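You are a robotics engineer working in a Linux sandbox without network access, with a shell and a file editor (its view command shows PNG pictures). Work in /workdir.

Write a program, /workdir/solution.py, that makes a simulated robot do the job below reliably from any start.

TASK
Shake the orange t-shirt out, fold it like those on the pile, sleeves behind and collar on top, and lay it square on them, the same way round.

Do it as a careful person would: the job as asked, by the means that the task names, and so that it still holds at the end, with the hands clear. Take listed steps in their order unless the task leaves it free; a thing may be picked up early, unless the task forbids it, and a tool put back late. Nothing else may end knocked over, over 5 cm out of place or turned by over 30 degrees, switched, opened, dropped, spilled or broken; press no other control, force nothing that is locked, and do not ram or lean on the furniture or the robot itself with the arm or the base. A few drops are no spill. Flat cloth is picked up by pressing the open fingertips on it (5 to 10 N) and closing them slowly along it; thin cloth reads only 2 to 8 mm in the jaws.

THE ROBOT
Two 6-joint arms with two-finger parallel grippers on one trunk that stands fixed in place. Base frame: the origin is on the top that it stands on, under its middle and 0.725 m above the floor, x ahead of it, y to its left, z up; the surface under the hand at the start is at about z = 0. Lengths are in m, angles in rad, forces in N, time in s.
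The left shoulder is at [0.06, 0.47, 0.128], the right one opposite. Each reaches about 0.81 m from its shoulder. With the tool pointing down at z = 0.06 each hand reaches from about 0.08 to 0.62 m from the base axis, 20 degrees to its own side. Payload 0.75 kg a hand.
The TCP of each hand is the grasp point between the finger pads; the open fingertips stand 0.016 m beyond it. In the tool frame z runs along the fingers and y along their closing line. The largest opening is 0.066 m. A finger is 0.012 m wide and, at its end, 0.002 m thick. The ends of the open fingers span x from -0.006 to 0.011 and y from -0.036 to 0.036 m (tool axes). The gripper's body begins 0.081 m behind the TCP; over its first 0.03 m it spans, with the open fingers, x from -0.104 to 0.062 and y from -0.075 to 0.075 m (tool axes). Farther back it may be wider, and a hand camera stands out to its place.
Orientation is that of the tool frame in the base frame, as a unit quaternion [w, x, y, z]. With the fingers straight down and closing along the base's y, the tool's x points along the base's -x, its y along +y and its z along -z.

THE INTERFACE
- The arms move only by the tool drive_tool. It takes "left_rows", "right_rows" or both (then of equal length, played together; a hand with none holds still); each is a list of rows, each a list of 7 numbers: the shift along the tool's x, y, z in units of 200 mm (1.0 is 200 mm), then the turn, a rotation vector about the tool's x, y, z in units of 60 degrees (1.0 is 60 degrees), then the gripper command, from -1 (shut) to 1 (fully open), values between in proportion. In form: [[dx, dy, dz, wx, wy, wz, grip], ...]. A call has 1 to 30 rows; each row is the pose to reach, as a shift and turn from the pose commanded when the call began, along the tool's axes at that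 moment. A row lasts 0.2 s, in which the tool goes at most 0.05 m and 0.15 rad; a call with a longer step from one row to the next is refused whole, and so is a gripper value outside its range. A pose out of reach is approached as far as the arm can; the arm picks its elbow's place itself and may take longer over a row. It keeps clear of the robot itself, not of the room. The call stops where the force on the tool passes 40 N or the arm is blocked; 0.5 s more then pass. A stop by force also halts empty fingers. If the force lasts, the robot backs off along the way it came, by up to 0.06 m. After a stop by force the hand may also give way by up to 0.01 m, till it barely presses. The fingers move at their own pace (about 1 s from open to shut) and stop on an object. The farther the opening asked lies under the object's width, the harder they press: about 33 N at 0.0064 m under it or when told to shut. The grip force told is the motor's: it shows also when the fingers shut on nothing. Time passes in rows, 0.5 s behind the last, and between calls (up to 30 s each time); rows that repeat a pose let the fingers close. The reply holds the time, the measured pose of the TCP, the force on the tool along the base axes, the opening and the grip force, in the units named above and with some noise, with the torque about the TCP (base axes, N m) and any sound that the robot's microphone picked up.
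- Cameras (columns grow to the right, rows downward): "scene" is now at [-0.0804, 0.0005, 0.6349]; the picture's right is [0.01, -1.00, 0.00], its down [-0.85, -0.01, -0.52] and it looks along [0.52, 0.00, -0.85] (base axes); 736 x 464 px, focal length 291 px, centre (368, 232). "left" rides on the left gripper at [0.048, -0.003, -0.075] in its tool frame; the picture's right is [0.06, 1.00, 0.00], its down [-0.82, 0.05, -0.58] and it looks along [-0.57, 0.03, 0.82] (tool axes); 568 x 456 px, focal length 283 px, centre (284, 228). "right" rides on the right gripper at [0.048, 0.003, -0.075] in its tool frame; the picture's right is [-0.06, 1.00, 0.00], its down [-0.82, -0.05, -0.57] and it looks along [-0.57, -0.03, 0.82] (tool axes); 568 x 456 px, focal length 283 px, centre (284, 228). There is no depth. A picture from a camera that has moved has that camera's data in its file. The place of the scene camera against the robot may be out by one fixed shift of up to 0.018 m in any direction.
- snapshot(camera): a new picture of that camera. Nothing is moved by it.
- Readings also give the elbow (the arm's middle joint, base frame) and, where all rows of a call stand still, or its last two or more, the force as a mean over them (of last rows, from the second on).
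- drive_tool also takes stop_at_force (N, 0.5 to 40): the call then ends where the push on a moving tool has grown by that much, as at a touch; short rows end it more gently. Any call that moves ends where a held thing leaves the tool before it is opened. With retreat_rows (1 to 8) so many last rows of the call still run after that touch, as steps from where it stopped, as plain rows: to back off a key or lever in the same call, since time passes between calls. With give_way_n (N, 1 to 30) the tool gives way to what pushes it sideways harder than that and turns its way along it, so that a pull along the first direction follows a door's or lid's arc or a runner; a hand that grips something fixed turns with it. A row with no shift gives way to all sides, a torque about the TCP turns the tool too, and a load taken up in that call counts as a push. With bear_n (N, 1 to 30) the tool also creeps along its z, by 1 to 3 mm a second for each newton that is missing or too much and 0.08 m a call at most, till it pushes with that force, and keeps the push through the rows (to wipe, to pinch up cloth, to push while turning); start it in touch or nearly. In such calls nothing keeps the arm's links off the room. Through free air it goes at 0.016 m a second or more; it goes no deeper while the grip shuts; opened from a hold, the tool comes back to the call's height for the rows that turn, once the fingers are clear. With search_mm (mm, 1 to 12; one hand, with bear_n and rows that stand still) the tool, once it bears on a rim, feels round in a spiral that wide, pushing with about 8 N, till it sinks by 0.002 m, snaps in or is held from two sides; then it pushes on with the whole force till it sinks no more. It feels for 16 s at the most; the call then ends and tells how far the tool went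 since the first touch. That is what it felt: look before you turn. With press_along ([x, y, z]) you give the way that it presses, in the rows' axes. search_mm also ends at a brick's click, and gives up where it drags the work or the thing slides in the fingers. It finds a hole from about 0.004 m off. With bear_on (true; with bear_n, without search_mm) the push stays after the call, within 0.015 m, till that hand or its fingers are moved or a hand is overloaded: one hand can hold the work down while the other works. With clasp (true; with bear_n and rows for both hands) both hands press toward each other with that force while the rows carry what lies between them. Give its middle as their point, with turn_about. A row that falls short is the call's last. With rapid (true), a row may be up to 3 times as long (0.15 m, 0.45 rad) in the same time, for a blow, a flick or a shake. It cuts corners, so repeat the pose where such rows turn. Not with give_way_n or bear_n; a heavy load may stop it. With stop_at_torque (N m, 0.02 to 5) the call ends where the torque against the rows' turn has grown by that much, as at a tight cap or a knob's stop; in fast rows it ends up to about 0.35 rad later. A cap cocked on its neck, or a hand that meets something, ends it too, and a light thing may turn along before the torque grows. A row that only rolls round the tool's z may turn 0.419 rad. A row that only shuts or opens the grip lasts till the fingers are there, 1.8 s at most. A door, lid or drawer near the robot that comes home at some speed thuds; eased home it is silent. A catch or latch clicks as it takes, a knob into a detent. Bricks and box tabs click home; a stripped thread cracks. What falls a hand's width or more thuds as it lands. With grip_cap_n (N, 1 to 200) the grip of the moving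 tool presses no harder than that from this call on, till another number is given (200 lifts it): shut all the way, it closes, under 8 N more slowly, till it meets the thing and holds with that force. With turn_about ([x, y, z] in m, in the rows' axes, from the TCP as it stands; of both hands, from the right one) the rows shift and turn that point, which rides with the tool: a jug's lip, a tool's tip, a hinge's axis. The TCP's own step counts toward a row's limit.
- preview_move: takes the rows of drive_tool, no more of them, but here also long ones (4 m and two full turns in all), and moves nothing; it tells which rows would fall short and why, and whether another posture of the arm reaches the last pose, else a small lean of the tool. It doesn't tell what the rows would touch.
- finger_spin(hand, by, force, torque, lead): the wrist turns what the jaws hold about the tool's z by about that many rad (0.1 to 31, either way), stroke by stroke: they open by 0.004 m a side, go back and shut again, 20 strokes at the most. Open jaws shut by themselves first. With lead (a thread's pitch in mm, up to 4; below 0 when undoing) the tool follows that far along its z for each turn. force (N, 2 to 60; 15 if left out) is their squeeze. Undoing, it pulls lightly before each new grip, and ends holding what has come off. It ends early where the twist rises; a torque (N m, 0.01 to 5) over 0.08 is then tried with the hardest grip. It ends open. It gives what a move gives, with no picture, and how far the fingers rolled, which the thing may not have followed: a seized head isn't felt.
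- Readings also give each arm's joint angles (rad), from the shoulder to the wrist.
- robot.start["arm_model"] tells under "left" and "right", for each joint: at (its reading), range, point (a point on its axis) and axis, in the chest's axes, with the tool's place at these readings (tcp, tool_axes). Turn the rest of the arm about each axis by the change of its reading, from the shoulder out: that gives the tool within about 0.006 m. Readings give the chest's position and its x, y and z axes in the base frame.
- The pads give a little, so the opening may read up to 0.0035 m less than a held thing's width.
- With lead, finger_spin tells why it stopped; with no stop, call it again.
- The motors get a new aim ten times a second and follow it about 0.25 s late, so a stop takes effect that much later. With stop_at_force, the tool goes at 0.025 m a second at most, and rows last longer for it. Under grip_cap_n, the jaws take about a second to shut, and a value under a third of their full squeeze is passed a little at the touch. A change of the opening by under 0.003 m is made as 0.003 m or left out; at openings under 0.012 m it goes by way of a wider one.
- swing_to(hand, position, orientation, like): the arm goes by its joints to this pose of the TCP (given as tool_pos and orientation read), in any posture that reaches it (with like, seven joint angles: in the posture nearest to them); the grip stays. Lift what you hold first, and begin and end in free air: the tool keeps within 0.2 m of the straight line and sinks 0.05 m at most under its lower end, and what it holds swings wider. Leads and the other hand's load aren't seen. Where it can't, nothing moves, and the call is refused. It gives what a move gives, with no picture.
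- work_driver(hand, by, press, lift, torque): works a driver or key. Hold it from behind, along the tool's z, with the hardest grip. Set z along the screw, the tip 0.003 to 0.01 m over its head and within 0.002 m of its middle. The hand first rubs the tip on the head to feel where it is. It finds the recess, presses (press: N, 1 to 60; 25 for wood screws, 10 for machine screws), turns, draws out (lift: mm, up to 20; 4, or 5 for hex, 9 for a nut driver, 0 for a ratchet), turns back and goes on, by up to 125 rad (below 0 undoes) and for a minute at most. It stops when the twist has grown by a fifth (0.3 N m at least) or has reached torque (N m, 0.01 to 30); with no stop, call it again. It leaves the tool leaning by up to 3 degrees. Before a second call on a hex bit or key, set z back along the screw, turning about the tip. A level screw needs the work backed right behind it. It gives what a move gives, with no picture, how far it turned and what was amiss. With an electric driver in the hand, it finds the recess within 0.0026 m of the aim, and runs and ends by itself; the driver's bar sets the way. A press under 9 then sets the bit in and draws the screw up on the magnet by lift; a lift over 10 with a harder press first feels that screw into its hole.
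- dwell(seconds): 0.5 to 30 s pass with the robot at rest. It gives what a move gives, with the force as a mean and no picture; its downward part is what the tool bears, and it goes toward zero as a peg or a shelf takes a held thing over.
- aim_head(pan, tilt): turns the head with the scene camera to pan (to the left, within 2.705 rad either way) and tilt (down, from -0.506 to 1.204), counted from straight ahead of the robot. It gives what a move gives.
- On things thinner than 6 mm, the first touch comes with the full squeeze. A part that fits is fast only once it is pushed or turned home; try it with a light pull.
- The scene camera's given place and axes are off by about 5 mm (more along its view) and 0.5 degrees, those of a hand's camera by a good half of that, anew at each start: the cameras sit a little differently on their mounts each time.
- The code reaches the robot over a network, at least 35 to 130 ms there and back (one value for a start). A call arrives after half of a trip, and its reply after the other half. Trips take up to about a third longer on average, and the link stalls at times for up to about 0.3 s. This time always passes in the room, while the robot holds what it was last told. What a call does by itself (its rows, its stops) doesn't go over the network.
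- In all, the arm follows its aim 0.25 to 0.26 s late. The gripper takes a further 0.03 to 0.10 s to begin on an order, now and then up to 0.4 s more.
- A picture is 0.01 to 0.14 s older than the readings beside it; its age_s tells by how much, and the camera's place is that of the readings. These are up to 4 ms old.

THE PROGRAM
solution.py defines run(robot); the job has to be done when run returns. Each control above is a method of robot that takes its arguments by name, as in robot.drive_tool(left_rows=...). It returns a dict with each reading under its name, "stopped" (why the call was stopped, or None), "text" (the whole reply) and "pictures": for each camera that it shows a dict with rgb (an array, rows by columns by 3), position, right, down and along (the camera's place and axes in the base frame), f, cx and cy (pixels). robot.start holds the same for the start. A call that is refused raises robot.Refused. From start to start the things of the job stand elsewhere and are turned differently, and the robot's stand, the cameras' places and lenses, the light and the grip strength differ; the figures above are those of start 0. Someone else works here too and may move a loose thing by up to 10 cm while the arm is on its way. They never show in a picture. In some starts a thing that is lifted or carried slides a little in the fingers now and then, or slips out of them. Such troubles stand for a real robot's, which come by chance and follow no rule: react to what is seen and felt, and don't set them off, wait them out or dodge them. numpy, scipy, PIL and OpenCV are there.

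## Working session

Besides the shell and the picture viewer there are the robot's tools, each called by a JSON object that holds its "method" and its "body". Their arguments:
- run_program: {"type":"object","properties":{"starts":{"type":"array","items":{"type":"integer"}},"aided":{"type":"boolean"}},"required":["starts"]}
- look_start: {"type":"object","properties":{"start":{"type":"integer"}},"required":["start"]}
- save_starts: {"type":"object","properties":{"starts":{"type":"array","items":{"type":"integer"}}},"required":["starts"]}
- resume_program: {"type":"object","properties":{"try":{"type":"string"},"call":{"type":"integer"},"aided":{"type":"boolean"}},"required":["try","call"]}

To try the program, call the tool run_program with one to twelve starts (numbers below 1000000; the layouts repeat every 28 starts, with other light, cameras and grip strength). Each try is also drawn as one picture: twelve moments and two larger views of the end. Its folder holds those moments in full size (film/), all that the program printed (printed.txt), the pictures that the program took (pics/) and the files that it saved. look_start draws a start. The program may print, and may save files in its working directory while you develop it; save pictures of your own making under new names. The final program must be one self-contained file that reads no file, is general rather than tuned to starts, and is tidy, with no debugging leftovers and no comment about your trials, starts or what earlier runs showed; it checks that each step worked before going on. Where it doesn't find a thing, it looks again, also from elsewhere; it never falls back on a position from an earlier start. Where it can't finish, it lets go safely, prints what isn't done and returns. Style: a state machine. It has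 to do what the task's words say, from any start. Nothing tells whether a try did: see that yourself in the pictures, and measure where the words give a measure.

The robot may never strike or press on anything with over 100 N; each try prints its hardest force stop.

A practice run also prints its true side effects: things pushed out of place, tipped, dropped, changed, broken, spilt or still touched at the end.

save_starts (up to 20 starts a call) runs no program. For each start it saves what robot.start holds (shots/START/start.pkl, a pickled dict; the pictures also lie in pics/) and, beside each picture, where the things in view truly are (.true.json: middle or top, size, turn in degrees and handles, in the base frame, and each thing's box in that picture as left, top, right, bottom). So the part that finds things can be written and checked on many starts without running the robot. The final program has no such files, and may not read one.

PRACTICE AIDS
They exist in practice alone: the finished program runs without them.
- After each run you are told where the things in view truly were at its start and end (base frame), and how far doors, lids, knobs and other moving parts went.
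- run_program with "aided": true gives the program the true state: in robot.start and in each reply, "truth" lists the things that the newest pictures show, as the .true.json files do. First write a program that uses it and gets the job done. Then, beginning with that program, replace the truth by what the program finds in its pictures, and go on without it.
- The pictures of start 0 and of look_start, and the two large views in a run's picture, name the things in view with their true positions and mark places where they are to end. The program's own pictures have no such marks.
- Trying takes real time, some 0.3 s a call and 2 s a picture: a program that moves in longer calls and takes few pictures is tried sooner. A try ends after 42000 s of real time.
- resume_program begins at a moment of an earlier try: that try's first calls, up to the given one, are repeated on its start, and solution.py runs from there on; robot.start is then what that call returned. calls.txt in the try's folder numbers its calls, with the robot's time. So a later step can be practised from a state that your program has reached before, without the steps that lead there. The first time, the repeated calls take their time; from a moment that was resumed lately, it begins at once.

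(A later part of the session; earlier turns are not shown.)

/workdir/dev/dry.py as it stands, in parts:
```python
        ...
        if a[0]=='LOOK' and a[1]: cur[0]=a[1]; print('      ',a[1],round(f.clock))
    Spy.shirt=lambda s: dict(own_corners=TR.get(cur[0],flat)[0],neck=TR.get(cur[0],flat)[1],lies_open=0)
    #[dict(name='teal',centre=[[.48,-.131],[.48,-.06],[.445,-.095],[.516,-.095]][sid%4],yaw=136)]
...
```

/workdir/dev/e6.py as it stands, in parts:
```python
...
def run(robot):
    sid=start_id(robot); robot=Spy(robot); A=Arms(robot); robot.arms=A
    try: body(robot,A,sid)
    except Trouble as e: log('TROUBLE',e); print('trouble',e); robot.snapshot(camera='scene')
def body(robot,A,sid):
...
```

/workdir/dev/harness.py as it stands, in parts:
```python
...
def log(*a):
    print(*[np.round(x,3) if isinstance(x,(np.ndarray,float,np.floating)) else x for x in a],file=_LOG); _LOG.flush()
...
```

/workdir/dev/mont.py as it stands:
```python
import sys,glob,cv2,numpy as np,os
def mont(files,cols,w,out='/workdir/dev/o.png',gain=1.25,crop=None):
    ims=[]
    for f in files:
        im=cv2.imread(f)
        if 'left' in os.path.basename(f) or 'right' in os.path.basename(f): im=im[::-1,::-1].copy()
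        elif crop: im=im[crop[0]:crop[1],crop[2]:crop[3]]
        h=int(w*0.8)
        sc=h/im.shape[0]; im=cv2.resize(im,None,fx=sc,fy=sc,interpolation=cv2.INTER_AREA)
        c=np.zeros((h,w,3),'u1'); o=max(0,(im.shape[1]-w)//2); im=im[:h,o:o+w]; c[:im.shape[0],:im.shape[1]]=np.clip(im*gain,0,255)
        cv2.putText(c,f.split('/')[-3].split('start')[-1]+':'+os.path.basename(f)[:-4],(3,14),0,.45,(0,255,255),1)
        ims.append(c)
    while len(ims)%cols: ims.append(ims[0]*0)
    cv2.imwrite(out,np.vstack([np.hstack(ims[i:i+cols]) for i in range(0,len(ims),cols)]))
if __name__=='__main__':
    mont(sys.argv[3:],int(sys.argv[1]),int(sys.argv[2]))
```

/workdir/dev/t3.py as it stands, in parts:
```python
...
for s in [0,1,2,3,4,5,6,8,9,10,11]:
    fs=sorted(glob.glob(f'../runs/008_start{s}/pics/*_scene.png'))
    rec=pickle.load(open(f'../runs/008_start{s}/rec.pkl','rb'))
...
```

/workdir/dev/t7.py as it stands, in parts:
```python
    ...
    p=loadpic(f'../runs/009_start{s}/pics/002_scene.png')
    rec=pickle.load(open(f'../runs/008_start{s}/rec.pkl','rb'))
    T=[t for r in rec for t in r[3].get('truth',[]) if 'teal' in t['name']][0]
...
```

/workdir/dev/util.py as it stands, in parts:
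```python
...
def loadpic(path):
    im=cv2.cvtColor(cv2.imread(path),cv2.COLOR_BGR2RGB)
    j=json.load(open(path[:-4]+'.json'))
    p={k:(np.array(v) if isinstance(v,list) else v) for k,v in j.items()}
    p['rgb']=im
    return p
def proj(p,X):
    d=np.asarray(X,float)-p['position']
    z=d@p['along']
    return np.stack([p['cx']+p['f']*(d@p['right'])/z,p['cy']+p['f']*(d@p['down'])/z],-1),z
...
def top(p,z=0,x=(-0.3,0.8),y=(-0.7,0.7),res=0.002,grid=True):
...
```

{"method": "run_program", "body": {"starts": [0,1,2,3,4,5,6,7,8,9,10,11], "aided": true}}

```text
start 0: the program ran to its end; ended at 91 s after 50 calls; force stops 1, the hardest at 49 N; side effects: guest tee is still touched; picture: runs/010_start0/film.png
truly, at the start (base frame, m): orange t-shirt middle [0.147, 0.124, 0.03], its own corners (two of the hem, then the upper outer ends) [[0.174, 0.148, 0.002], [0.219, 0.11, 0.002], [0.197, 0.145, 0.023], [0.129, 0.094, 0.001]], the middle of its top edge [0.184, 0.062, 0.003], 21% lying open
truly, at the end (base frame, m): orange t-shirt middle [0.155, -0.033, 0.008], its own corners (two of the hem, then the upper outer ends) [[0.179, -0.193, 0.002], [0.037, -0.142, 0.006], [-0.005, 0.124, 0.047], [0.417, -0.009, 0.005]], the middle of its top edge [0.202, 0.143, 0.002], 73% lying open; folded teal t-shirt middle [0.48, -0.131, 0.031], turned 136.0 degrees
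trouble stopped in row 4 (right hand): the force on the tool passed its limit at 49 N (the readings are from after the stop); the commanded pose is now the measured one

start 1: the program ran to its end; ended at 100 s after 58 calls; force stops 0; side effects: guest tee is still touched; picture: runs/010_start1/film.png
truly, at the start (base frame, m): orange t-shirt middle [0.129, 0.221, 0.03], its own corners (two of the hem, then the upper outer ends) [[0.161, 0.238, 0.002], [0.197, 0.191, 0.002], [0.182, 0.231, 0.023], [0.105, 0.196, 0.001]], the middle of its top edge [0.152, 0.152, 0.003], 21% lying open
truly, at the end (base frame, m): orange t-shirt middle [0.201, 0.02, 0.011], its own corners (two of the hem, then the upper outer ends) [[0.316, -0.16, 0.002], [0.149, -0.186, 0.016], [0.134, 0.159, 0.009], [0.389, 0.117, 0.001]], the middle of its top edge [0.18, 0.088, 0.002], 59% lying open; folded teal t-shirt middle [0.48, -0.06, 0.031], turned 136.0 degrees; folded blue t-shirt middle [0.484, -0.061, 0.01], turned 134.0 degrees
trouble empty

start 2: the program ran to its end; ended at 112 s after 57 calls; force stops 0; side effects: guest tee is still touched; picture: runs/010_start2/film.png
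truly, at the start (base frame, m): orange t-shirt middle [0.116, 0.174, 0.03], its own corners (two of the hem, then the upper outer ends) [[0.144, 0.197, 0.002], [0.188, 0.158, 0.002], [0.166, 0.194, 0.023], [0.097, 0.145, 0.001]], the middle of its top edge [0.151, 0.112, 0.003], 21% lying open
truly, at the end (base frame, m): orange t-shirt middle [0.199, 0.016, 0.011], its own corners (two of the hem, then the upper outer ends) [[0.29, -0.173, 0.002], [0.114, -0.178, 0.019], [0.197, 0.13, 0.015], [0.413, 0.081, 0.002]], the middle of its top edge [0.181, 0.184, 0.007], 65% lying open; folded teal t-shirt middle [0.48, -0.131, 0.031], turned 136.0 degrees; folded blue t-shirt middle [0.484, -0.132, 0.01], turned 134.0 degrees
trouble empty

start 3: the program ran to its end; ended at 92 s after 50 calls; force stops 1, the hardest at 53 N; side effects: guest tee is still touched; picture: runs/010_start3/film.png
truly, at the start (base frame, m): orange t-shirt middle [0.11, 0.153, 0.03], its own corners (two of the hem, then the upper outer ends) [[0.143, 0.17, 0.002], [0.178, 0.123, 0.002], [0.164, 0.162, 0.023], [0.087, 0.129, 0.001]], the middle of its top edge [0.132, 0.085, 0.003], 21% lying open
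truly, at the end (base frame, m): orange t-shirt middle [0.143, -0.057, 0.009], its own corners (two of the hem, then the upper outer ends) [[0.171, -0.195, 0.002], [0.055, -0.161, 0.007], [0.008, 0.116, 0.051], [0.388, -0.044, 0.011]], the middle of its top edge [0.19, 0.111, 0.002], 64% lying open; folded teal t-shirt middle [0.48, -0.131, 0.031], turned 136.0 degrees; folded blue t-shirt middle [0.484, -0.132, 0.01], turned 134.0 degrees
trouble stopped in row 4 (right hand): the force on the tool passed its limit at 53 N (the readings are from after the stop); the commanded pose is now the measured one

start 4: the program ran to its end; ended at 123 s after 69 calls; force stops 0; side effects: guest tee is still touched; picture: runs/010_start4/film.png
truly, at the start (base frame, m): orange t-shirt middle [0.207, 0.193, 0.03], its own corners (two of the hem, then the upper outer ends) [[0.237, 0.215, 0.002], [0.278, 0.173, 0.002], [0.259, 0.21, 0.023], [0.187, 0.165, 0.001]], the middle of its top edge [0.239, 0.129, 0.003], 21% lying open
truly, at the end (base frame, m): orange t-shirt middle [0.168, 0.012, 0.01], its own corners (two of the hem, then the upper outer ends) [[0.211, -0.207, 0.024], [0.078, -0.174, 0.013], [0.203, 0.121, 0.011], [0.126, 0.095, 0.024]], the middle of its top edge [0.203, 0.203, 0.002], 50% lying open; folded teal t-shirt middle [0.48, -0.131, 0.031], turned 136.0 degrees; folded blue t-shirt middle [0.484, -0.132, 0.01], turned 134.0 degrees
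trouble empty

start 5: the program ran to its end; ended at 101 s after 58 calls; force stops 0; side effects: guest tee is still touched; picture: runs/010_start5/film.png
truly, at the start (base frame, m): orange t-shirt middle [0.163, 0.157, 0.03], its own corners (two of the hem, then the upper outer ends) [[0.197, 0.17, 0.002], [0.227, 0.119, 0.002], [0.218, 0.16, 0.023], [0.137, 0.135, 0.001]], the middle of its top edge [0.178, 0.086, 0.003], 21% lying open
truly, at the end (base frame, m): orange t-shirt middle [0.189, 0.032, 0.008], its own corners (two of the hem, then the upper outer ends) [[0.311, -0.163, 0.002], [0.122, -0.189, 0.01], [0.114, 0.144, 0.016], [0.376, 0.139, 0.016]], the middle of its top edge [0.16, 0.184, 0.002], 71% lying open; folded teal t-shirt middle [0.48, -0.06, 0.031], turned 136.0 degrees; folded blue t-shirt middle [0.484, -0.061, 0.01], turned 134.0 degrees
trouble empty

start 6: the program ran to its end; ended at 102 s after 57 calls; force stops 0; side effects: guest tee is still touched; picture: runs/010_start6/film.png
truly, at the start (base frame, m): orange t-shirt middle [0.111, 0.254, 0.03], its own corners (two of the hem, then the upper outer ends) [[0.145, 0.269, 0.002], [0.178, 0.22, 0.002], [0.166, 0.26, 0.023], [0.087, 0.231, 0.001]], the middle of its top edge [0.13, 0.184, 0.003], 21% lying open
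truly, at the end (base frame, m): orange t-shirt middle [0.193, 0.018, 0.008], its own corners (two of the hem, then the upper outer ends) [[0.348, -0.157, 0.012], [0.194, -0.131, 0.007], [0.02, 0.143, 0.011], [0.36, 0.094, 0.0]], the middle of its top edge [0.176, 0.018, 0.002], 58% lying open; folded teal t-shirt middle [0.469, -0.09, 0.031], turned 127.0 degrees; folded blue t-shirt middle [0.456, -0.081, 0.01], turned 132.0 degrees
trouble empty

start 7: the program ran to its end; ended at 109 s after 58 calls; force stops 0; side effects: guest tee is still touched; picture: runs/010_start7/film.png
truly, at the start (base frame, m): orange t-shirt middle [0.164, 0.262, 0.03], its own corners (two of the hem, then the upper outer ends) [[0.201, 0.265, 0.002], [0.215, 0.208, 0.002], [0.217, 0.249, 0.023], [0.133, 0.248, 0.001]], the middle of its top edge [0.158, 0.19, 0.003], 21% lying open
truly, at the end (base frame, m): orange t-shirt middle [0.223, 0.029, 0.009], its own corners (two of the hem, then the upper outer ends) [[0.347, -0.18, 0.002], [0.172, -0.174, 0.006], [0.191, 0.162, 0.016], [0.391, 0.109, 0.0]], the middle of its top edge [0.197, 0.181, 0.002], 65% lying open; folded teal t-shirt middle [0.48, -0.062, 0.031], turned 137.0 degrees; folded blue t-shirt middle [0.484, -0.061, 0.01], turned 134.0 degrees
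trouble empty

start 8: the program ran to its end; ended at 112 s after 57 calls; force stops 0; side effects: guest pile is still touched; guest tee is still touched; picture: runs/010_start8/film.png
truly, at the start (base frame, m): orange t-shirt middle [0.129, 0.133, 0.03], its own corners (two of the hem, then the upper outer ends) [[0.165, 0.135, 0.002], [0.178, 0.077, 0.002], [0.181, 0.119, 0.023], [0.097, 0.12, 0.001]], the middle of its top edge [0.121, 0.061, 0.003], 21% lying open
truly, at the end (base frame, m): orange t-shirt middle [0.181, 0.034, 0.008], its own corners (two of the hem, then the upper outer ends) [[0.332, -0.165, 0.005], [0.18, -0.136, 0.022], [0.074, 0.166, 0.001], [0.381, 0.143, 0.011]], the middle of its top edge [0.159, 0.1, 0.002], 65% lying open; folded teal t-shirt middle [0.474, -0.132, 0.029], turned 136.0 degrees; folded blue t-shirt middle [0.469, -0.139, 0.01], turned 133.0 degrees
trouble empty

start 9: the program ran to its end; ended at 55 s after 23 calls; force stops 0; side effects: guest tee is still touched; picture: runs/010_start9/film.png
truly, at the start (base frame, m): orange t-shirt middle [0.126, 0.233, 0.03], its own corners (two of the hem, then the upper outer ends) [[0.163, 0.235, 0.002], [0.175, 0.178, 0.002], [0.179, 0.219, 0.023], [0.094, 0.221, 0.001]], the middle of its top edge [0.118, 0.162, 0.003], 21% lying open
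truly, at the end (base frame, m): orange t-shirt middle [0.239, -0.19, 0.088], its own corners (two of the hem, then the upper outer ends) [[0.218, -0.285, 0.002], [0.161, -0.026, 0.002], [0.221, -0.092, 0.001], [0.213, -0.283, 0.326]], the middle of its top edge [0.251, -0.273, 0.089], 25% lying open; folded teal t-shirt middle [0.48, -0.131, 0.031], turned 136.0 degrees; folded blue t-shirt middle [0.484, -0.132, 0.01], turned 134.0 degrees
trouble empty

start 10: the program ran to its end; ended at 83 s after 43 calls; force stops 0; side effects: guest tee is still touched; picture: runs/010_start10/film.png
truly, at the start (base frame, m): orange t-shirt middle [0.136, 0.215, 0.03], its own corners (two of the hem, then the upper outer ends) [[0.168, 0.232, 0.002], [0.203, 0.185, 0.002], [0.19, 0.225, 0.023], [0.112, 0.19, 0.001]], the middle of its top edge [0.158, 0.147, 0.003], 21% lying open
truly, at the end (base frame, m): orange t-shirt middle [0.173, -0.024, 0.014], its own corners (two of the hem, then the upper outer ends) [[0.346, -0.189, 0.002], [0.373, 0.101, 0.001], [0.118, 0.182, 0.086], [0.113, -0.262, 0.014]], the middle of its top edge [0.164, -0.032, 0.006], 67% lying open; folded teal t-shirt middle [0.48, -0.06, 0.031], turned 136.0 degrees; folded blue t-shirt middle [0.484, -0.061, 0.01], turned 134.0 degrees
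trouble empty

start 11: the program ran to its end; ended at 108 s after 58 calls; force stops 0; side effects: none; picture: runs/010_start11/film.png
truly, at the start (base frame, m): orange t-shirt middle [0.133, 0.211, 0.03], its own corners (two of the hem, then the upper outer ends) [[0.163, 0.232, 0.002], [0.204, 0.19, 0.002], [0.185, 0.227, 0.023], [0.113, 0.184, 0.001]], the middle of its top edge [0.164, 0.146, 0.003], 21% lying open
truly, at the end (base frame, m): orange t-shirt middle [0.197, -0.005, 0.009], its own corners (two of the hem, then the upper outer ends) [[0.303, -0.173, 0.002], [0.107, -0.178, 0.014], [0.199, 0.118, 0.007], [0.402, 0.066, 0.008]], the middle of its top edge [0.176, 0.18, 0.006], 67% lying open; folded teal t-shirt middle [0.48, -0.06, 0.031], turned 136.0 degrees; folded blue t-shirt middle [0.484, -0.061, 0.01], turned 134.0 degrees
trouble empty
```

```bash
cd /workdir/dev; cat > sh.py <<'E'
"""sh.py run tag [starts] : top-down sheet of the snapshot after LOOK tag"""
from util import *
import glob,sys,re,os
def snaps(run,s):
    d=f'/workdir/runs/{run}_start{s}'; out=[]; tag=''; cam=np.zeros(3)
    fs=sorted(glob.glob(d+'/pics/*_scene.png')); rec=pickle.load(open(d+'/rec.pkl','rb'))
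    T=[r[3].get('truth') for r in rec if r[0]=='snapshot' and r[1]['camera']=='scene']
    fs=fs[len(fs)-len(T):]; k=0
    for l in open(d+'/log.txt'):
        if l.startswith('LOOK'): tag=l[5:].strip()
        if l.startswith('TROUBLE'): tag='trouble'
        if l.startswith('CAM'): cam=np.array(re.findall(r'-?\d+\.\d*(?:e-?\d+)?',l),float)
        if ' snap scene' in l: out.append([tag,fs[k],T[k]]); k+=1
    return out,cam
def load(f,cam):
    p=loadpic(f); p['position']=p['position']+cam; return p
if __name__=='__main__':
    run,tags=sys.argv[1:3]; S=[int(a) for a in sys.argv[3].split(',')] if len(sys.argv)>3 and sys.argv[3]!='all' else sorted(int(d.split('start')[1]) for d in glob.glob(f'/workdir/runs/{run}_start*'))
    raw=len(sys.argv)>4 and sys.argv[4]=='raw'; ims=[]; res=float(os.environ.get('RES',0.0015)); cols=int(os.environ.get('COLS',4))
    box=eval(os.environ.get('BOX','(-0.08,0.56),(-0.32,0.36)'))
    for s in S:
        L,cam=snaps(run,s)
        for tag in tags.split(','):
          for t,f,T in L:
            if t!=tag: continue
            p=load(f,cam)
            if raw: im=cv2.resize(cv2.cvtColor(p['rgb'],cv2.COLOR_RGB2BGR)[:400,130:650],None,fx=.9,fy=.9,interpolation=cv2.INTER_AREA)
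            else: im=top(p,float(os.environ.get('Z',0.004)),*box,res)
            im=np.clip(im*(215/np.percentile(im,85)),0,255).astype('u1')
            T=[x for x in (T or []) if 'orange' in x['name']]
            if T and not raw:
                for k,c in enumerate(T[0]['own_corners']+[T[0]['neck']]):
                    q=(int((box[1][1]-c[1])/res),int((box[0][1]-c[0])/res)); cv2.circle(im,q,2,(255,255,0),-1)
            cv2.putText(im,f'{s} {t}',(30,40),0,.7,(255,0,255),2); ims.append(im)
    while len(ims)%cols: ims.append(ims[0]*0)
    cv2.imwrite('/workdir/dev/o.png',np.vstack([np.hstack(ims[i:i+cols]) for i in range(0,len(ims),cols)]))
E
python3 sh.py 010 flat; cp o.png o1.png; python3 sh.py 010 hangS all raw; for s in 0 1 2 3 4 5 6 7 8 9 10 11; do echo "$s: $(grep -h 'PINCH\|HELD\|REFUSED' ../runs/010_start$s/log.txt | awk '{if($1=="PINCH"){n=NF; printf "%s:%s/%s ",substr($2,1,1),$(n-2),$n} else printf "%s ",$0}')"; done
```

```text
0: r:0.004/0.12 l:0.004/0.0 HELD 1 3 l:0.002/0.0 r:0.006/0.15 
1: r:0.003/0.12 l:0.003/0.0 HELD 1 3 l:0.003/0.0 r:0.003/0.27 l:0.004/0.0 r:0.0/0.0 
2: r:0.008/0.15 l:0.002/0.09 HELD 1 3 l:0.004/0.0 r:0.003/0.3 l:0.0/0.0 
3: r:0.008/0.21 l:0.003/0.0 HELD 1 3 l:0.002/0.0 r:0.005/0.09 
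4: r:0.004/0.12 l:0.003/0.0 HELD 1 3 l:0.003/0.0 r:0.004/0.15 l:0.004/0.0 r:0.004/0.0 r:0.003/0.57 l:0.0/0.45 
5: r:0.004/0.21 l:0.005/0.0 HELD 1 3 l:0.003/0.0 r:0.002/0.27 l:0.004/0.0 r:0.0/0.0 
6: r:0.004/0.18 l:0.002/0.0 HELD 1 3 l:0.003/0.0 r:0.002/0.45 l:0.007/0.0 r:0.0/0.057 
7: r:0.004/0.3 l:0.003/0.09 HELD 1 3 l:0.003/0.0 r:0.002/0.27 l:0.0/0.0 
8: r:0.003/0.21 l:0.003/0.0 HELD 1 3 l:0.003/0.0 r:0.003/0.36 l:0.002/0.0 r:0.0/0.0 
9: r:0.003/0.12 l:0.0/0.0 
10: r:0.004/0.21 l:0.004/0.0 HELD 1 3 l:0.004/0.0 r:0.0/0.417 
11: r:0.003/0.18 l:0.003/0.0 HELD 1 3 l:0.003/0.0 r:0.005/0.12 l:0.0/0.0 
```

View /workdir/dev/o1.png

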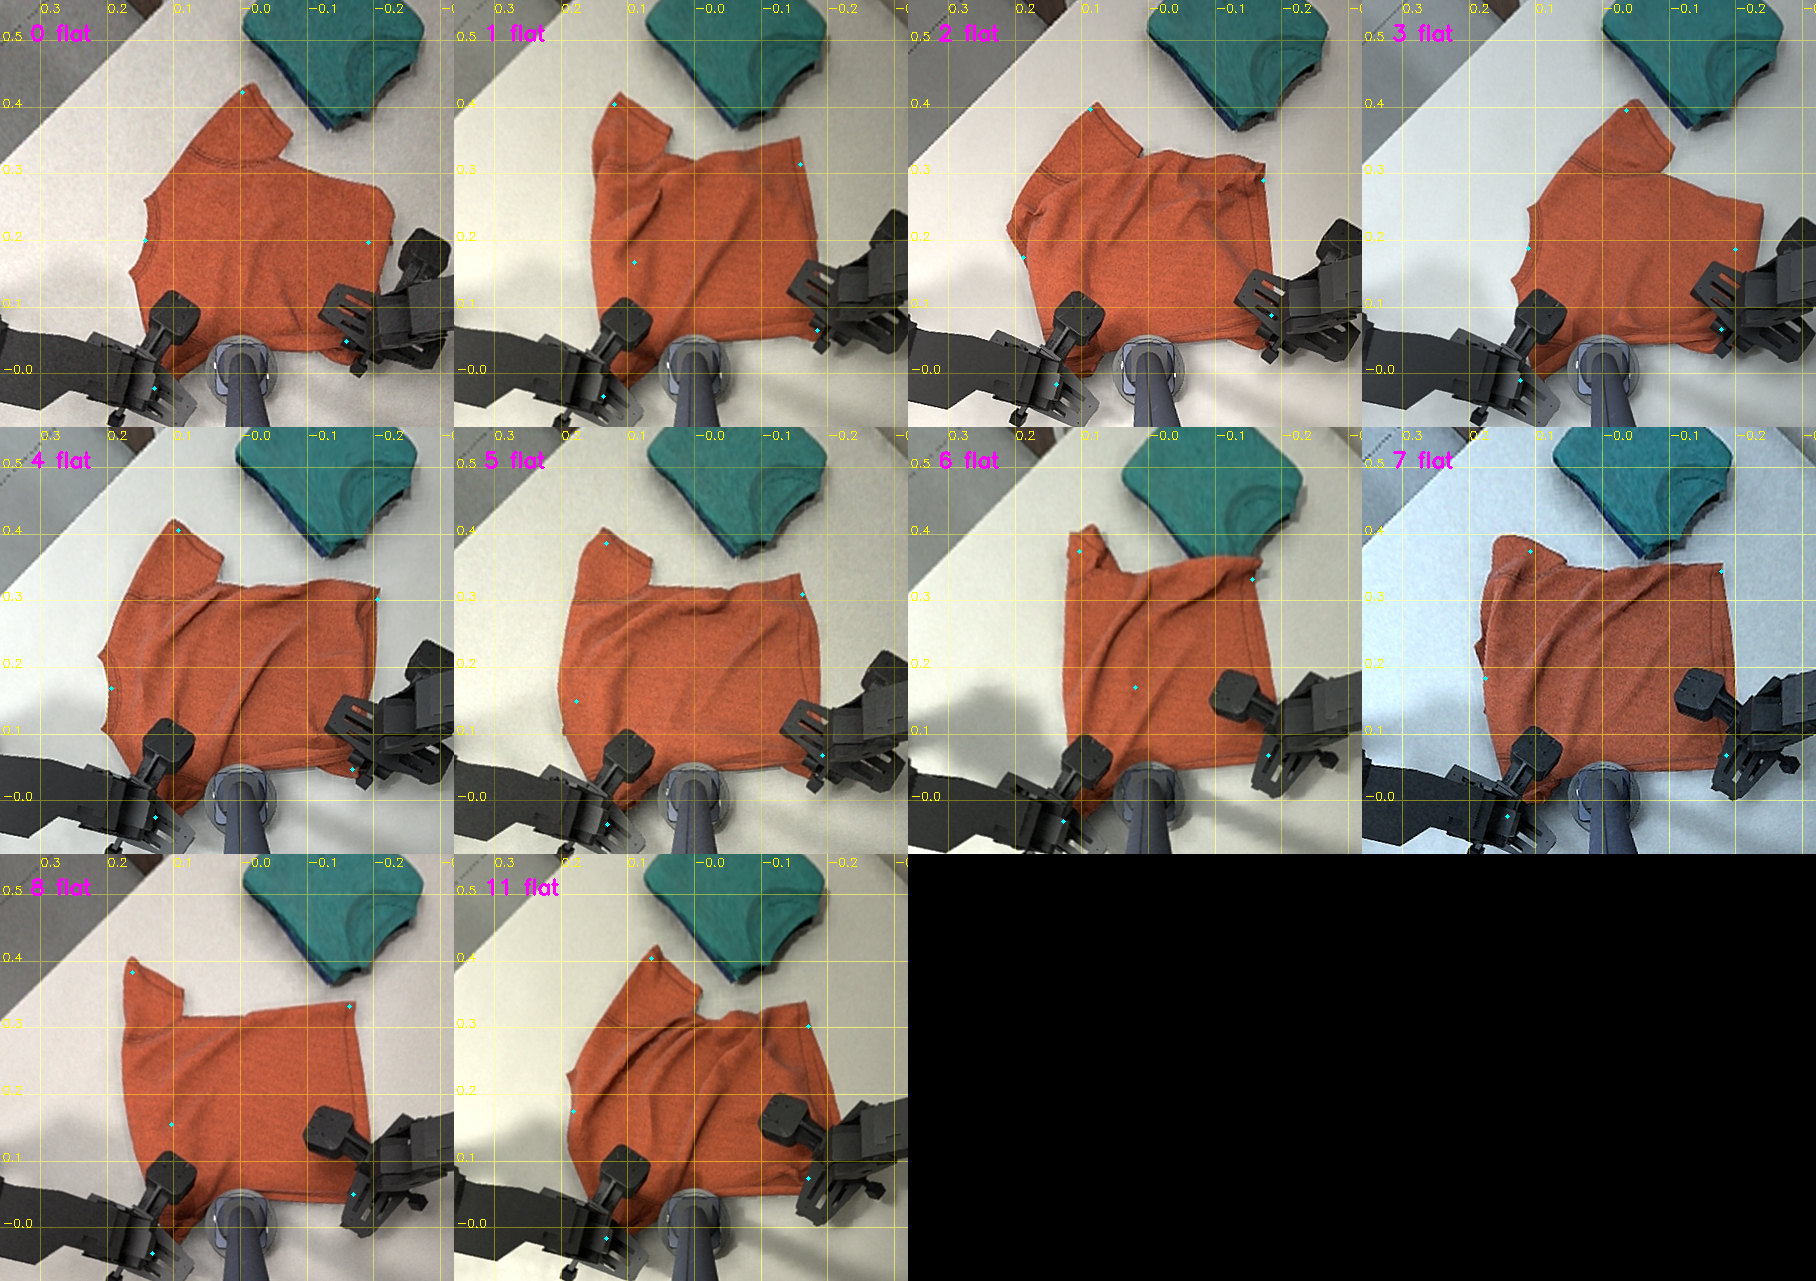

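View /workdir/dev/o.png

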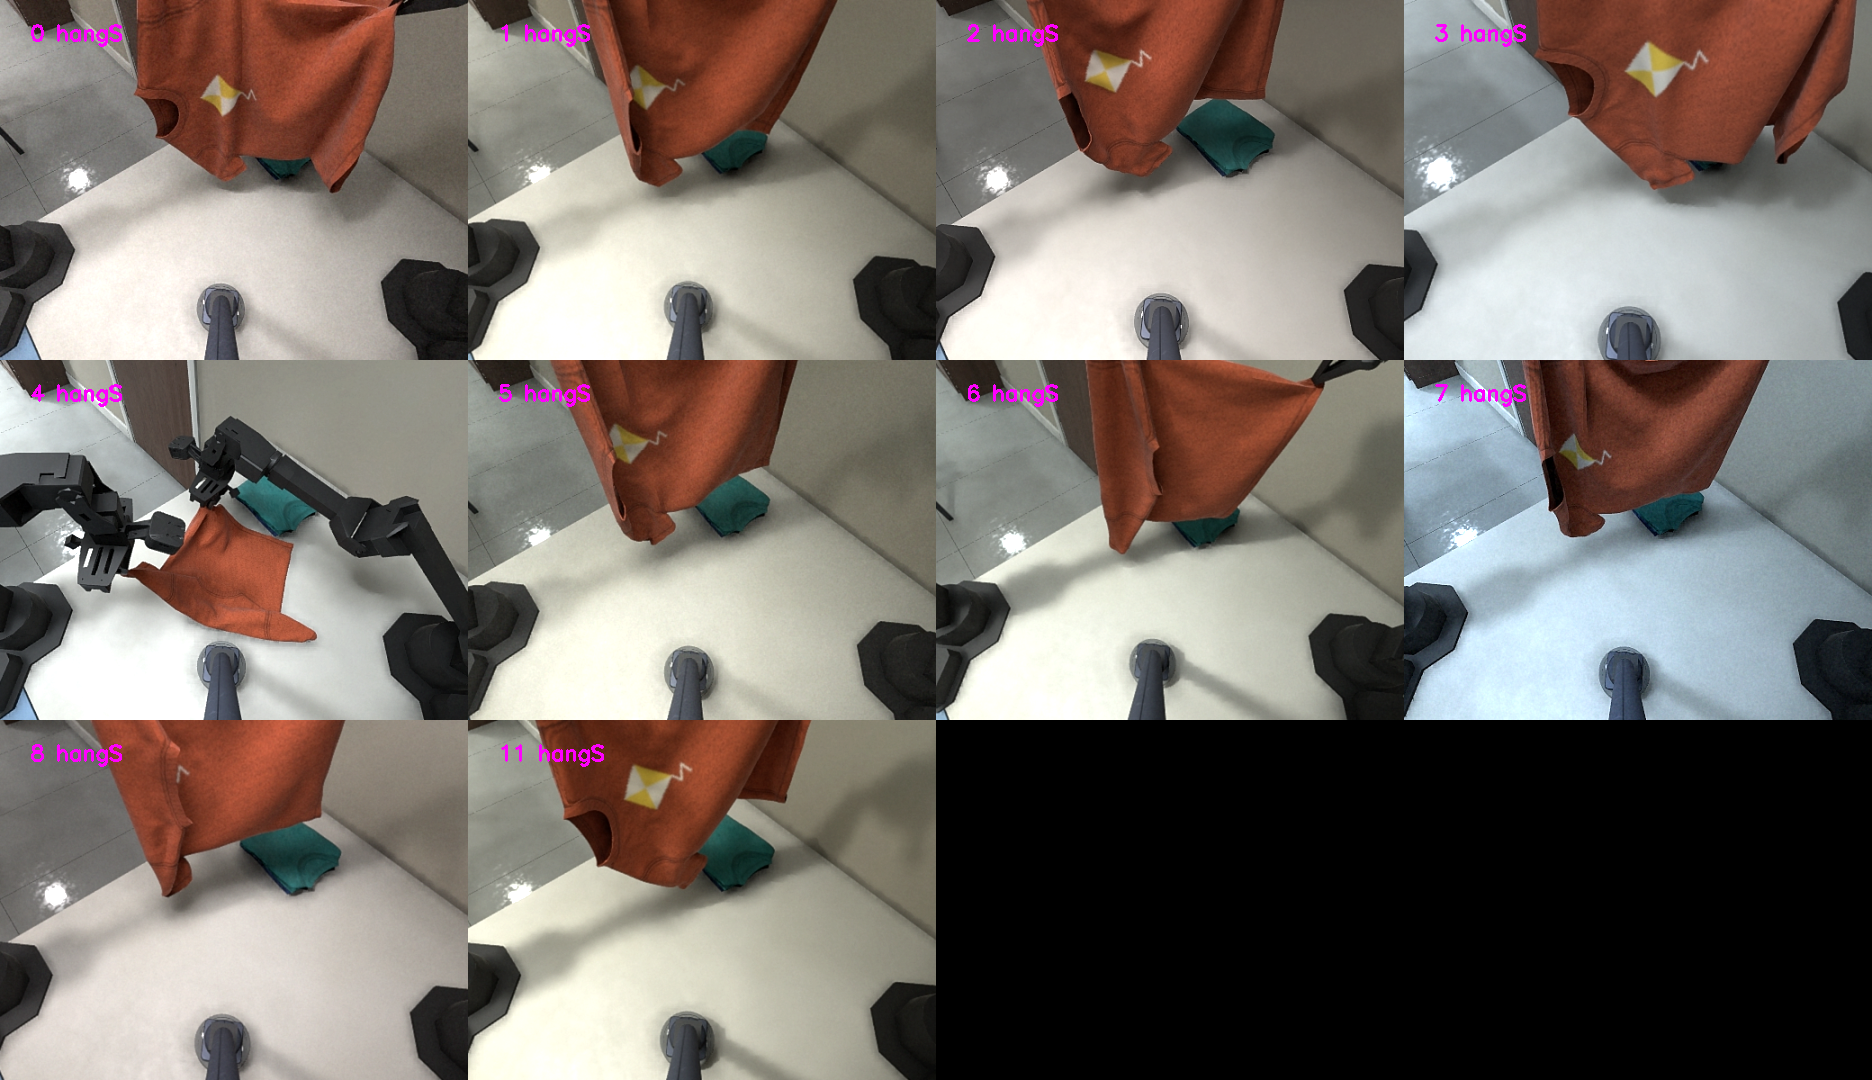

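```bash
cd /workdir/dev; python3 sh.py 010 T; cp o.png o1.png; python3 sh.py 010 near,far all; grep -A12 "PINCH right" ../runs/010_start4/log.txt | sed -n 14,60p | cut -c1-210; ls ../runs/010_start4/pics | grep png | tr '\n' ' '
```

```text
--
PINCH right [0.362 0.05 ] 0.004 lean 0.15
  #43 t=67.0 (2863s) n=11 rapid | l [0.118, 0.181, 0.212] F[-0.2, -1.3, -4.4] w0.003 | r [0.36, 0.062, 0.118] F[-4.9, -7.5, 0.2] w0.0032 
  #44 t=70.1 (3000s) n=7 rapid | l [0.12, 0.181, 0.207] F[-0.1, -0.4, -5.4] w0.003 | r [0.362, 0.059, 0.114] F[-9.5, -16.2, -3.3] w0.0032 
LOOK hangS
  #45 snap scene [[0.338, -0.175, 0.008], [0.361, 0.055, 0.097], [0.121, 0.183, 0.194], [0.087, -0.203, 0.016]] [0.183, 0.023, 0.011] 0.59
  #46 t=73.6 (3130s) n=14 rapid | l [0.471, 0.202, 0.521] F[-8.3, 3.9, -11.5] w0.003 | r [0.52, -0.11, 0.465] F[4.9, 4.5, 1.5] w0.003 
  #47 t=77.8 (3276s) n=18 | l [-0.031, 0.124, 0.036] F[1.7, 2.6, 1.8] w0.003 | r [0.054, -0.169, 0.029] F[0.5, 2.0, 4.0] w0.003 
LOOK flat
  #48 snap scene [[0.301, -0.206, 0.002], [0.046, -0.168, 0.009], [-0.026, 0.127, 0.022], [0.405, 0.092, 0.009]] [0.168, 0.192, 0.002] 0.8
FIT [0.164 0.213] 89.799 [[0.139, -0.419], [0.242, -0.12], [0.004, -0.021]]
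FOLD {'left': array([-0.19424133, -0.08989726]), 'right': array([-0.10791508, -0.38239634])}
  #49 t=80.5 (3371s) n=10 | l [0.163, 0.117, 0.043] F[0.0, -1.6, 3.3] w0.003 | r [0.081, -0.166, 0.033] F[-0.8, -1.8, 3.2] w0.003 
LOOK folding
--
PINCH right [ 0.294 -0.196] 0.004 lean 0.0
FOLD {'left': array([ 0.23169848, -0.13325333]), 'right': array([ 0.13772475, -0.40642783])}
  #57 t=97.3 (3853s) n=12 | l [0.127, 0.086, 0.036] F[1.4, -1.1, 3.0] w0.0035 | r [0.218, -0.193, 0.035] F[1.1, 0.6, 4.0] w0.0032 
LOOK folding
  #58 snap scene [[0.217, -0.205, 0.029], [0.078, -0.175, 0.013], [0.195, 0.118, 0.014], [0.129, 0.099, 0.02]] [0.188, 0.199, 0.002] 0.49
  #59 t=102.9 (3942s) n=1 | l [0.127, 0.087, 0.033] F[0.9, 0.1, 2.1] w0.0305 | r [0.217, -0.193, 0.034] F[0.3, 0.0, 3.2] w0.0302 
  #60 t=104.5 (3959s) n=5 rapid | l [0.24, 0.387, 0.208] F[0.0, 0.4, -4.0] w0.0305 | r [0.237, -0.387, 0.215] F[0.1, 0.0, -4.3] w0.0302 
LOOK far
  #61 snap scene [[0.211, -0.207, 0.024], [0.078, -0.175, 0.013], [0.198, 0.117, 0.012], [0.121, 0.091, 0.025]] [0.188, 0.199, 0.002] 0.5
  #62 snap left [[0.211, -0.207, 0.024], [0.078, -0.175, 0.013], [0.198, 0.117, 0.012], [0.121, 0.091, 0.025]] [0.188, 0.199, 0.002] 0.5
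  #63 t=107.1 (3965s) n=7 rapid | r [0.247, 0.178, 0.084] F[-5.6, -18.1, -1.0] w0.0403 
  #64 t=108.1 (3968s) n=2 | r [0.248, 0.182, 0.031] F[0.2, 2.8, 2.9] w0.0403 
  #65 t=116.7 (4084s) n=9 bear_n | r [0.245, 0.188, 0.017] F[-0.6, -0.1, 8.9] w0.003 
PINCH right [0.243 0.185] 0.003 lean 0.57
  #66 t=118.6 (4115s) n=6 rapid | l [0.092, 0.194, 0.08] F[0.4, -1.3, 3.3] w0.0405 
  #67 t=119.6 (4130s) n=2 | l [0.091, 0.188, 0.022] F[0.7, 0.5, 8.2] w0.0405 
  #68 t=122.8 (4179s) n=9 bear_n | l [0.092, 0.186, 0.022] F[3.3, 3.3, 10.4] w0.0 
PINCH left [0.089 0.187] 0.0 lean 0.45
TROUBLE empty
  #69 snap scene [[0.211, -0.207, 0.024], [0.078, -0.174, 0.013], [0.203, 0.121, 0.011], [0.126, 0.095, 0.024]] [0.203, 0.203, 0.002] 0.5
000_left.png 000_right.png 000_scene.png 002_scene.png 009_scene.png 011_scene.png 020_scene.png 022_scene.png 029_scene.png 034_scene.png 041_scene.png 045_scene.png 052_scene.png 056_scene.png 058_scene.png 061_scene.png 067_scene.png 071_scene.png 072_left.png 080_scene.png 
```

View /workdir/dev/o1.png

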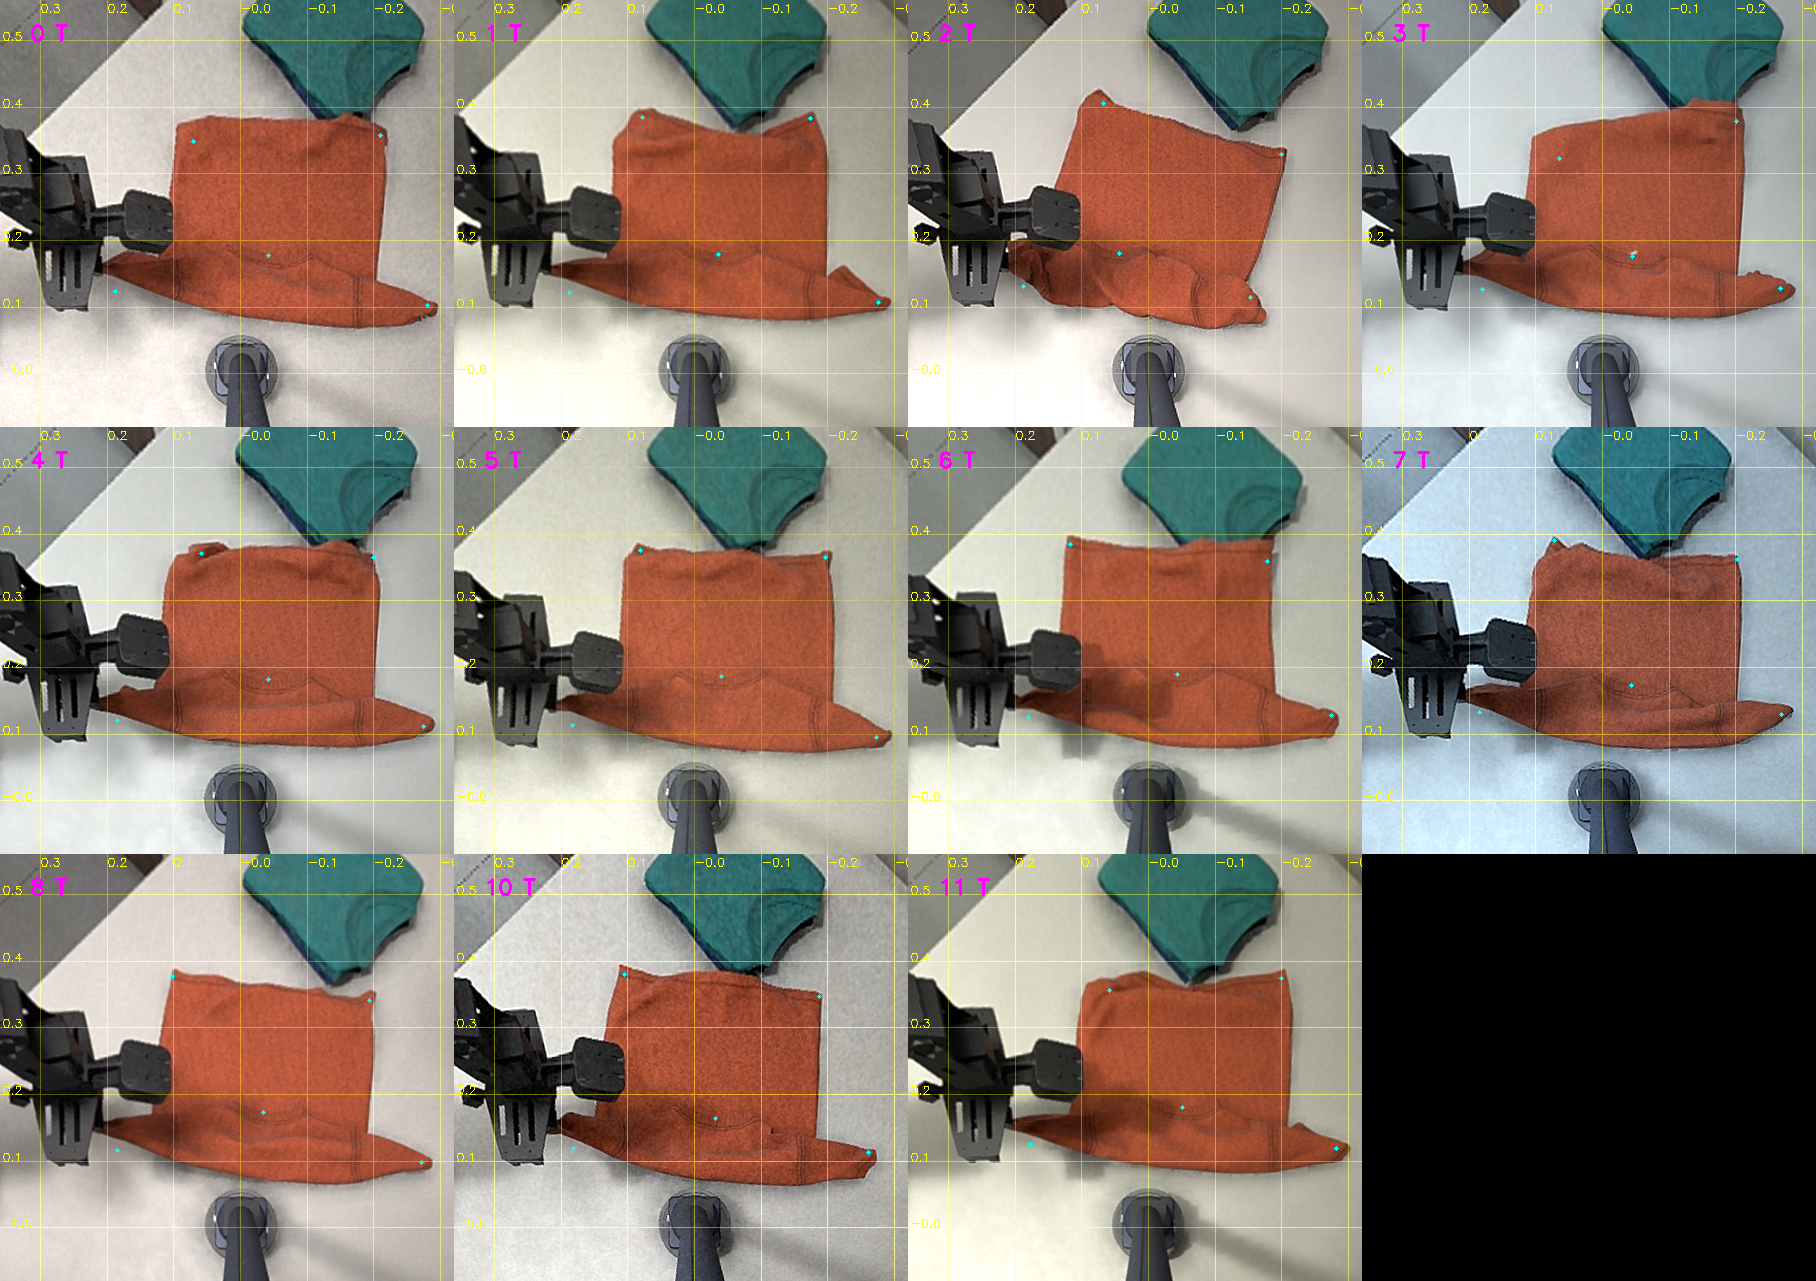

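View /workdir/dev/o.png

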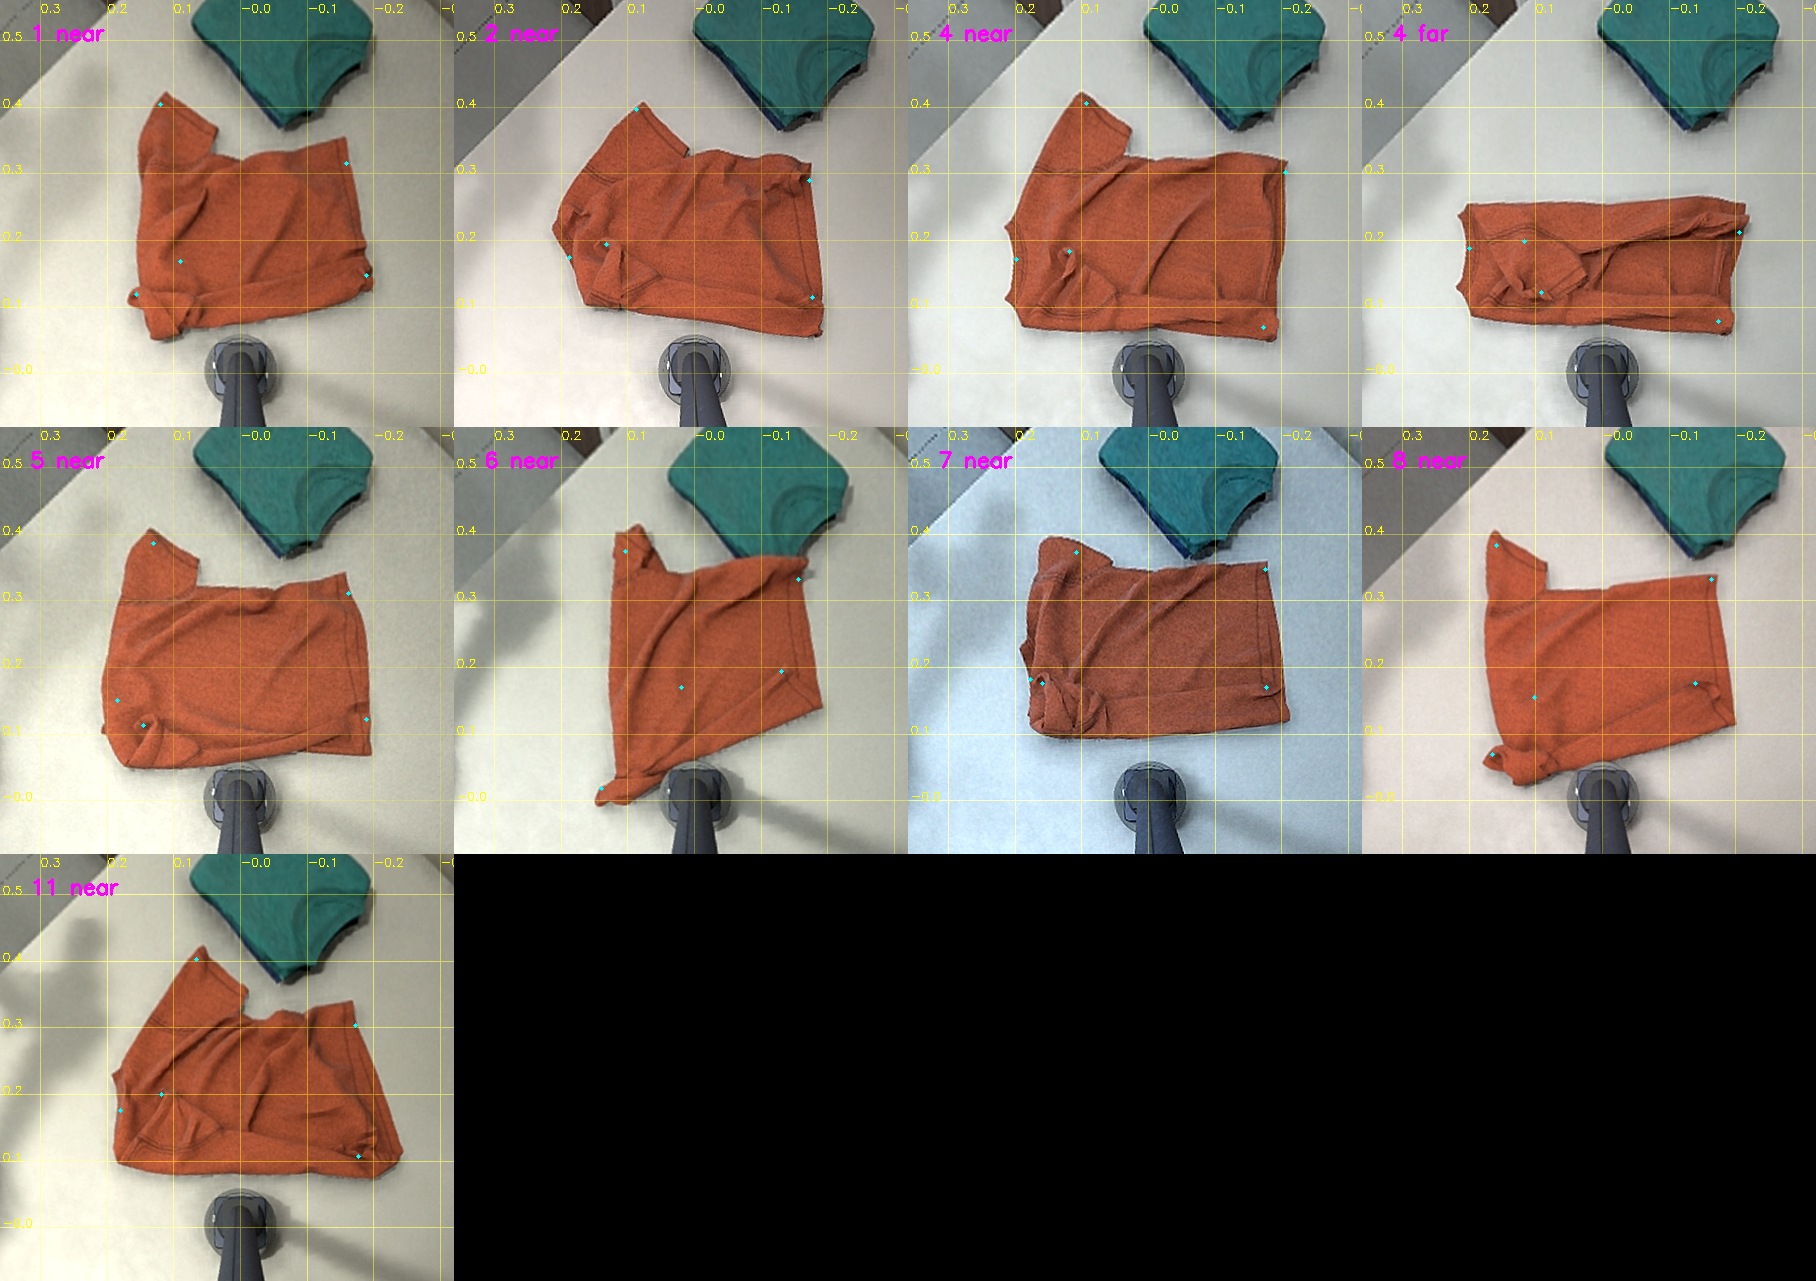

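```bash
cd /workdir/dev; BOX='(-0.02,0.46),(-0.26,0.24)' RES=0.0006 COLS=2 python3 sh.py 010 flat 0,3; cp o.png o1.png; BOX='(0.02,0.42),(-0.26,0.24)' RES=0.0006 COLS=2 python3 sh.py 010 T,far 4; python3 -c "
import cv2,numpy as np
a=cv2.imread('o1.png');b=cv2.imread('o.png');cv2.imwrite('o.png',np.vstack([a,b]))"
```

```text
(no output)
```

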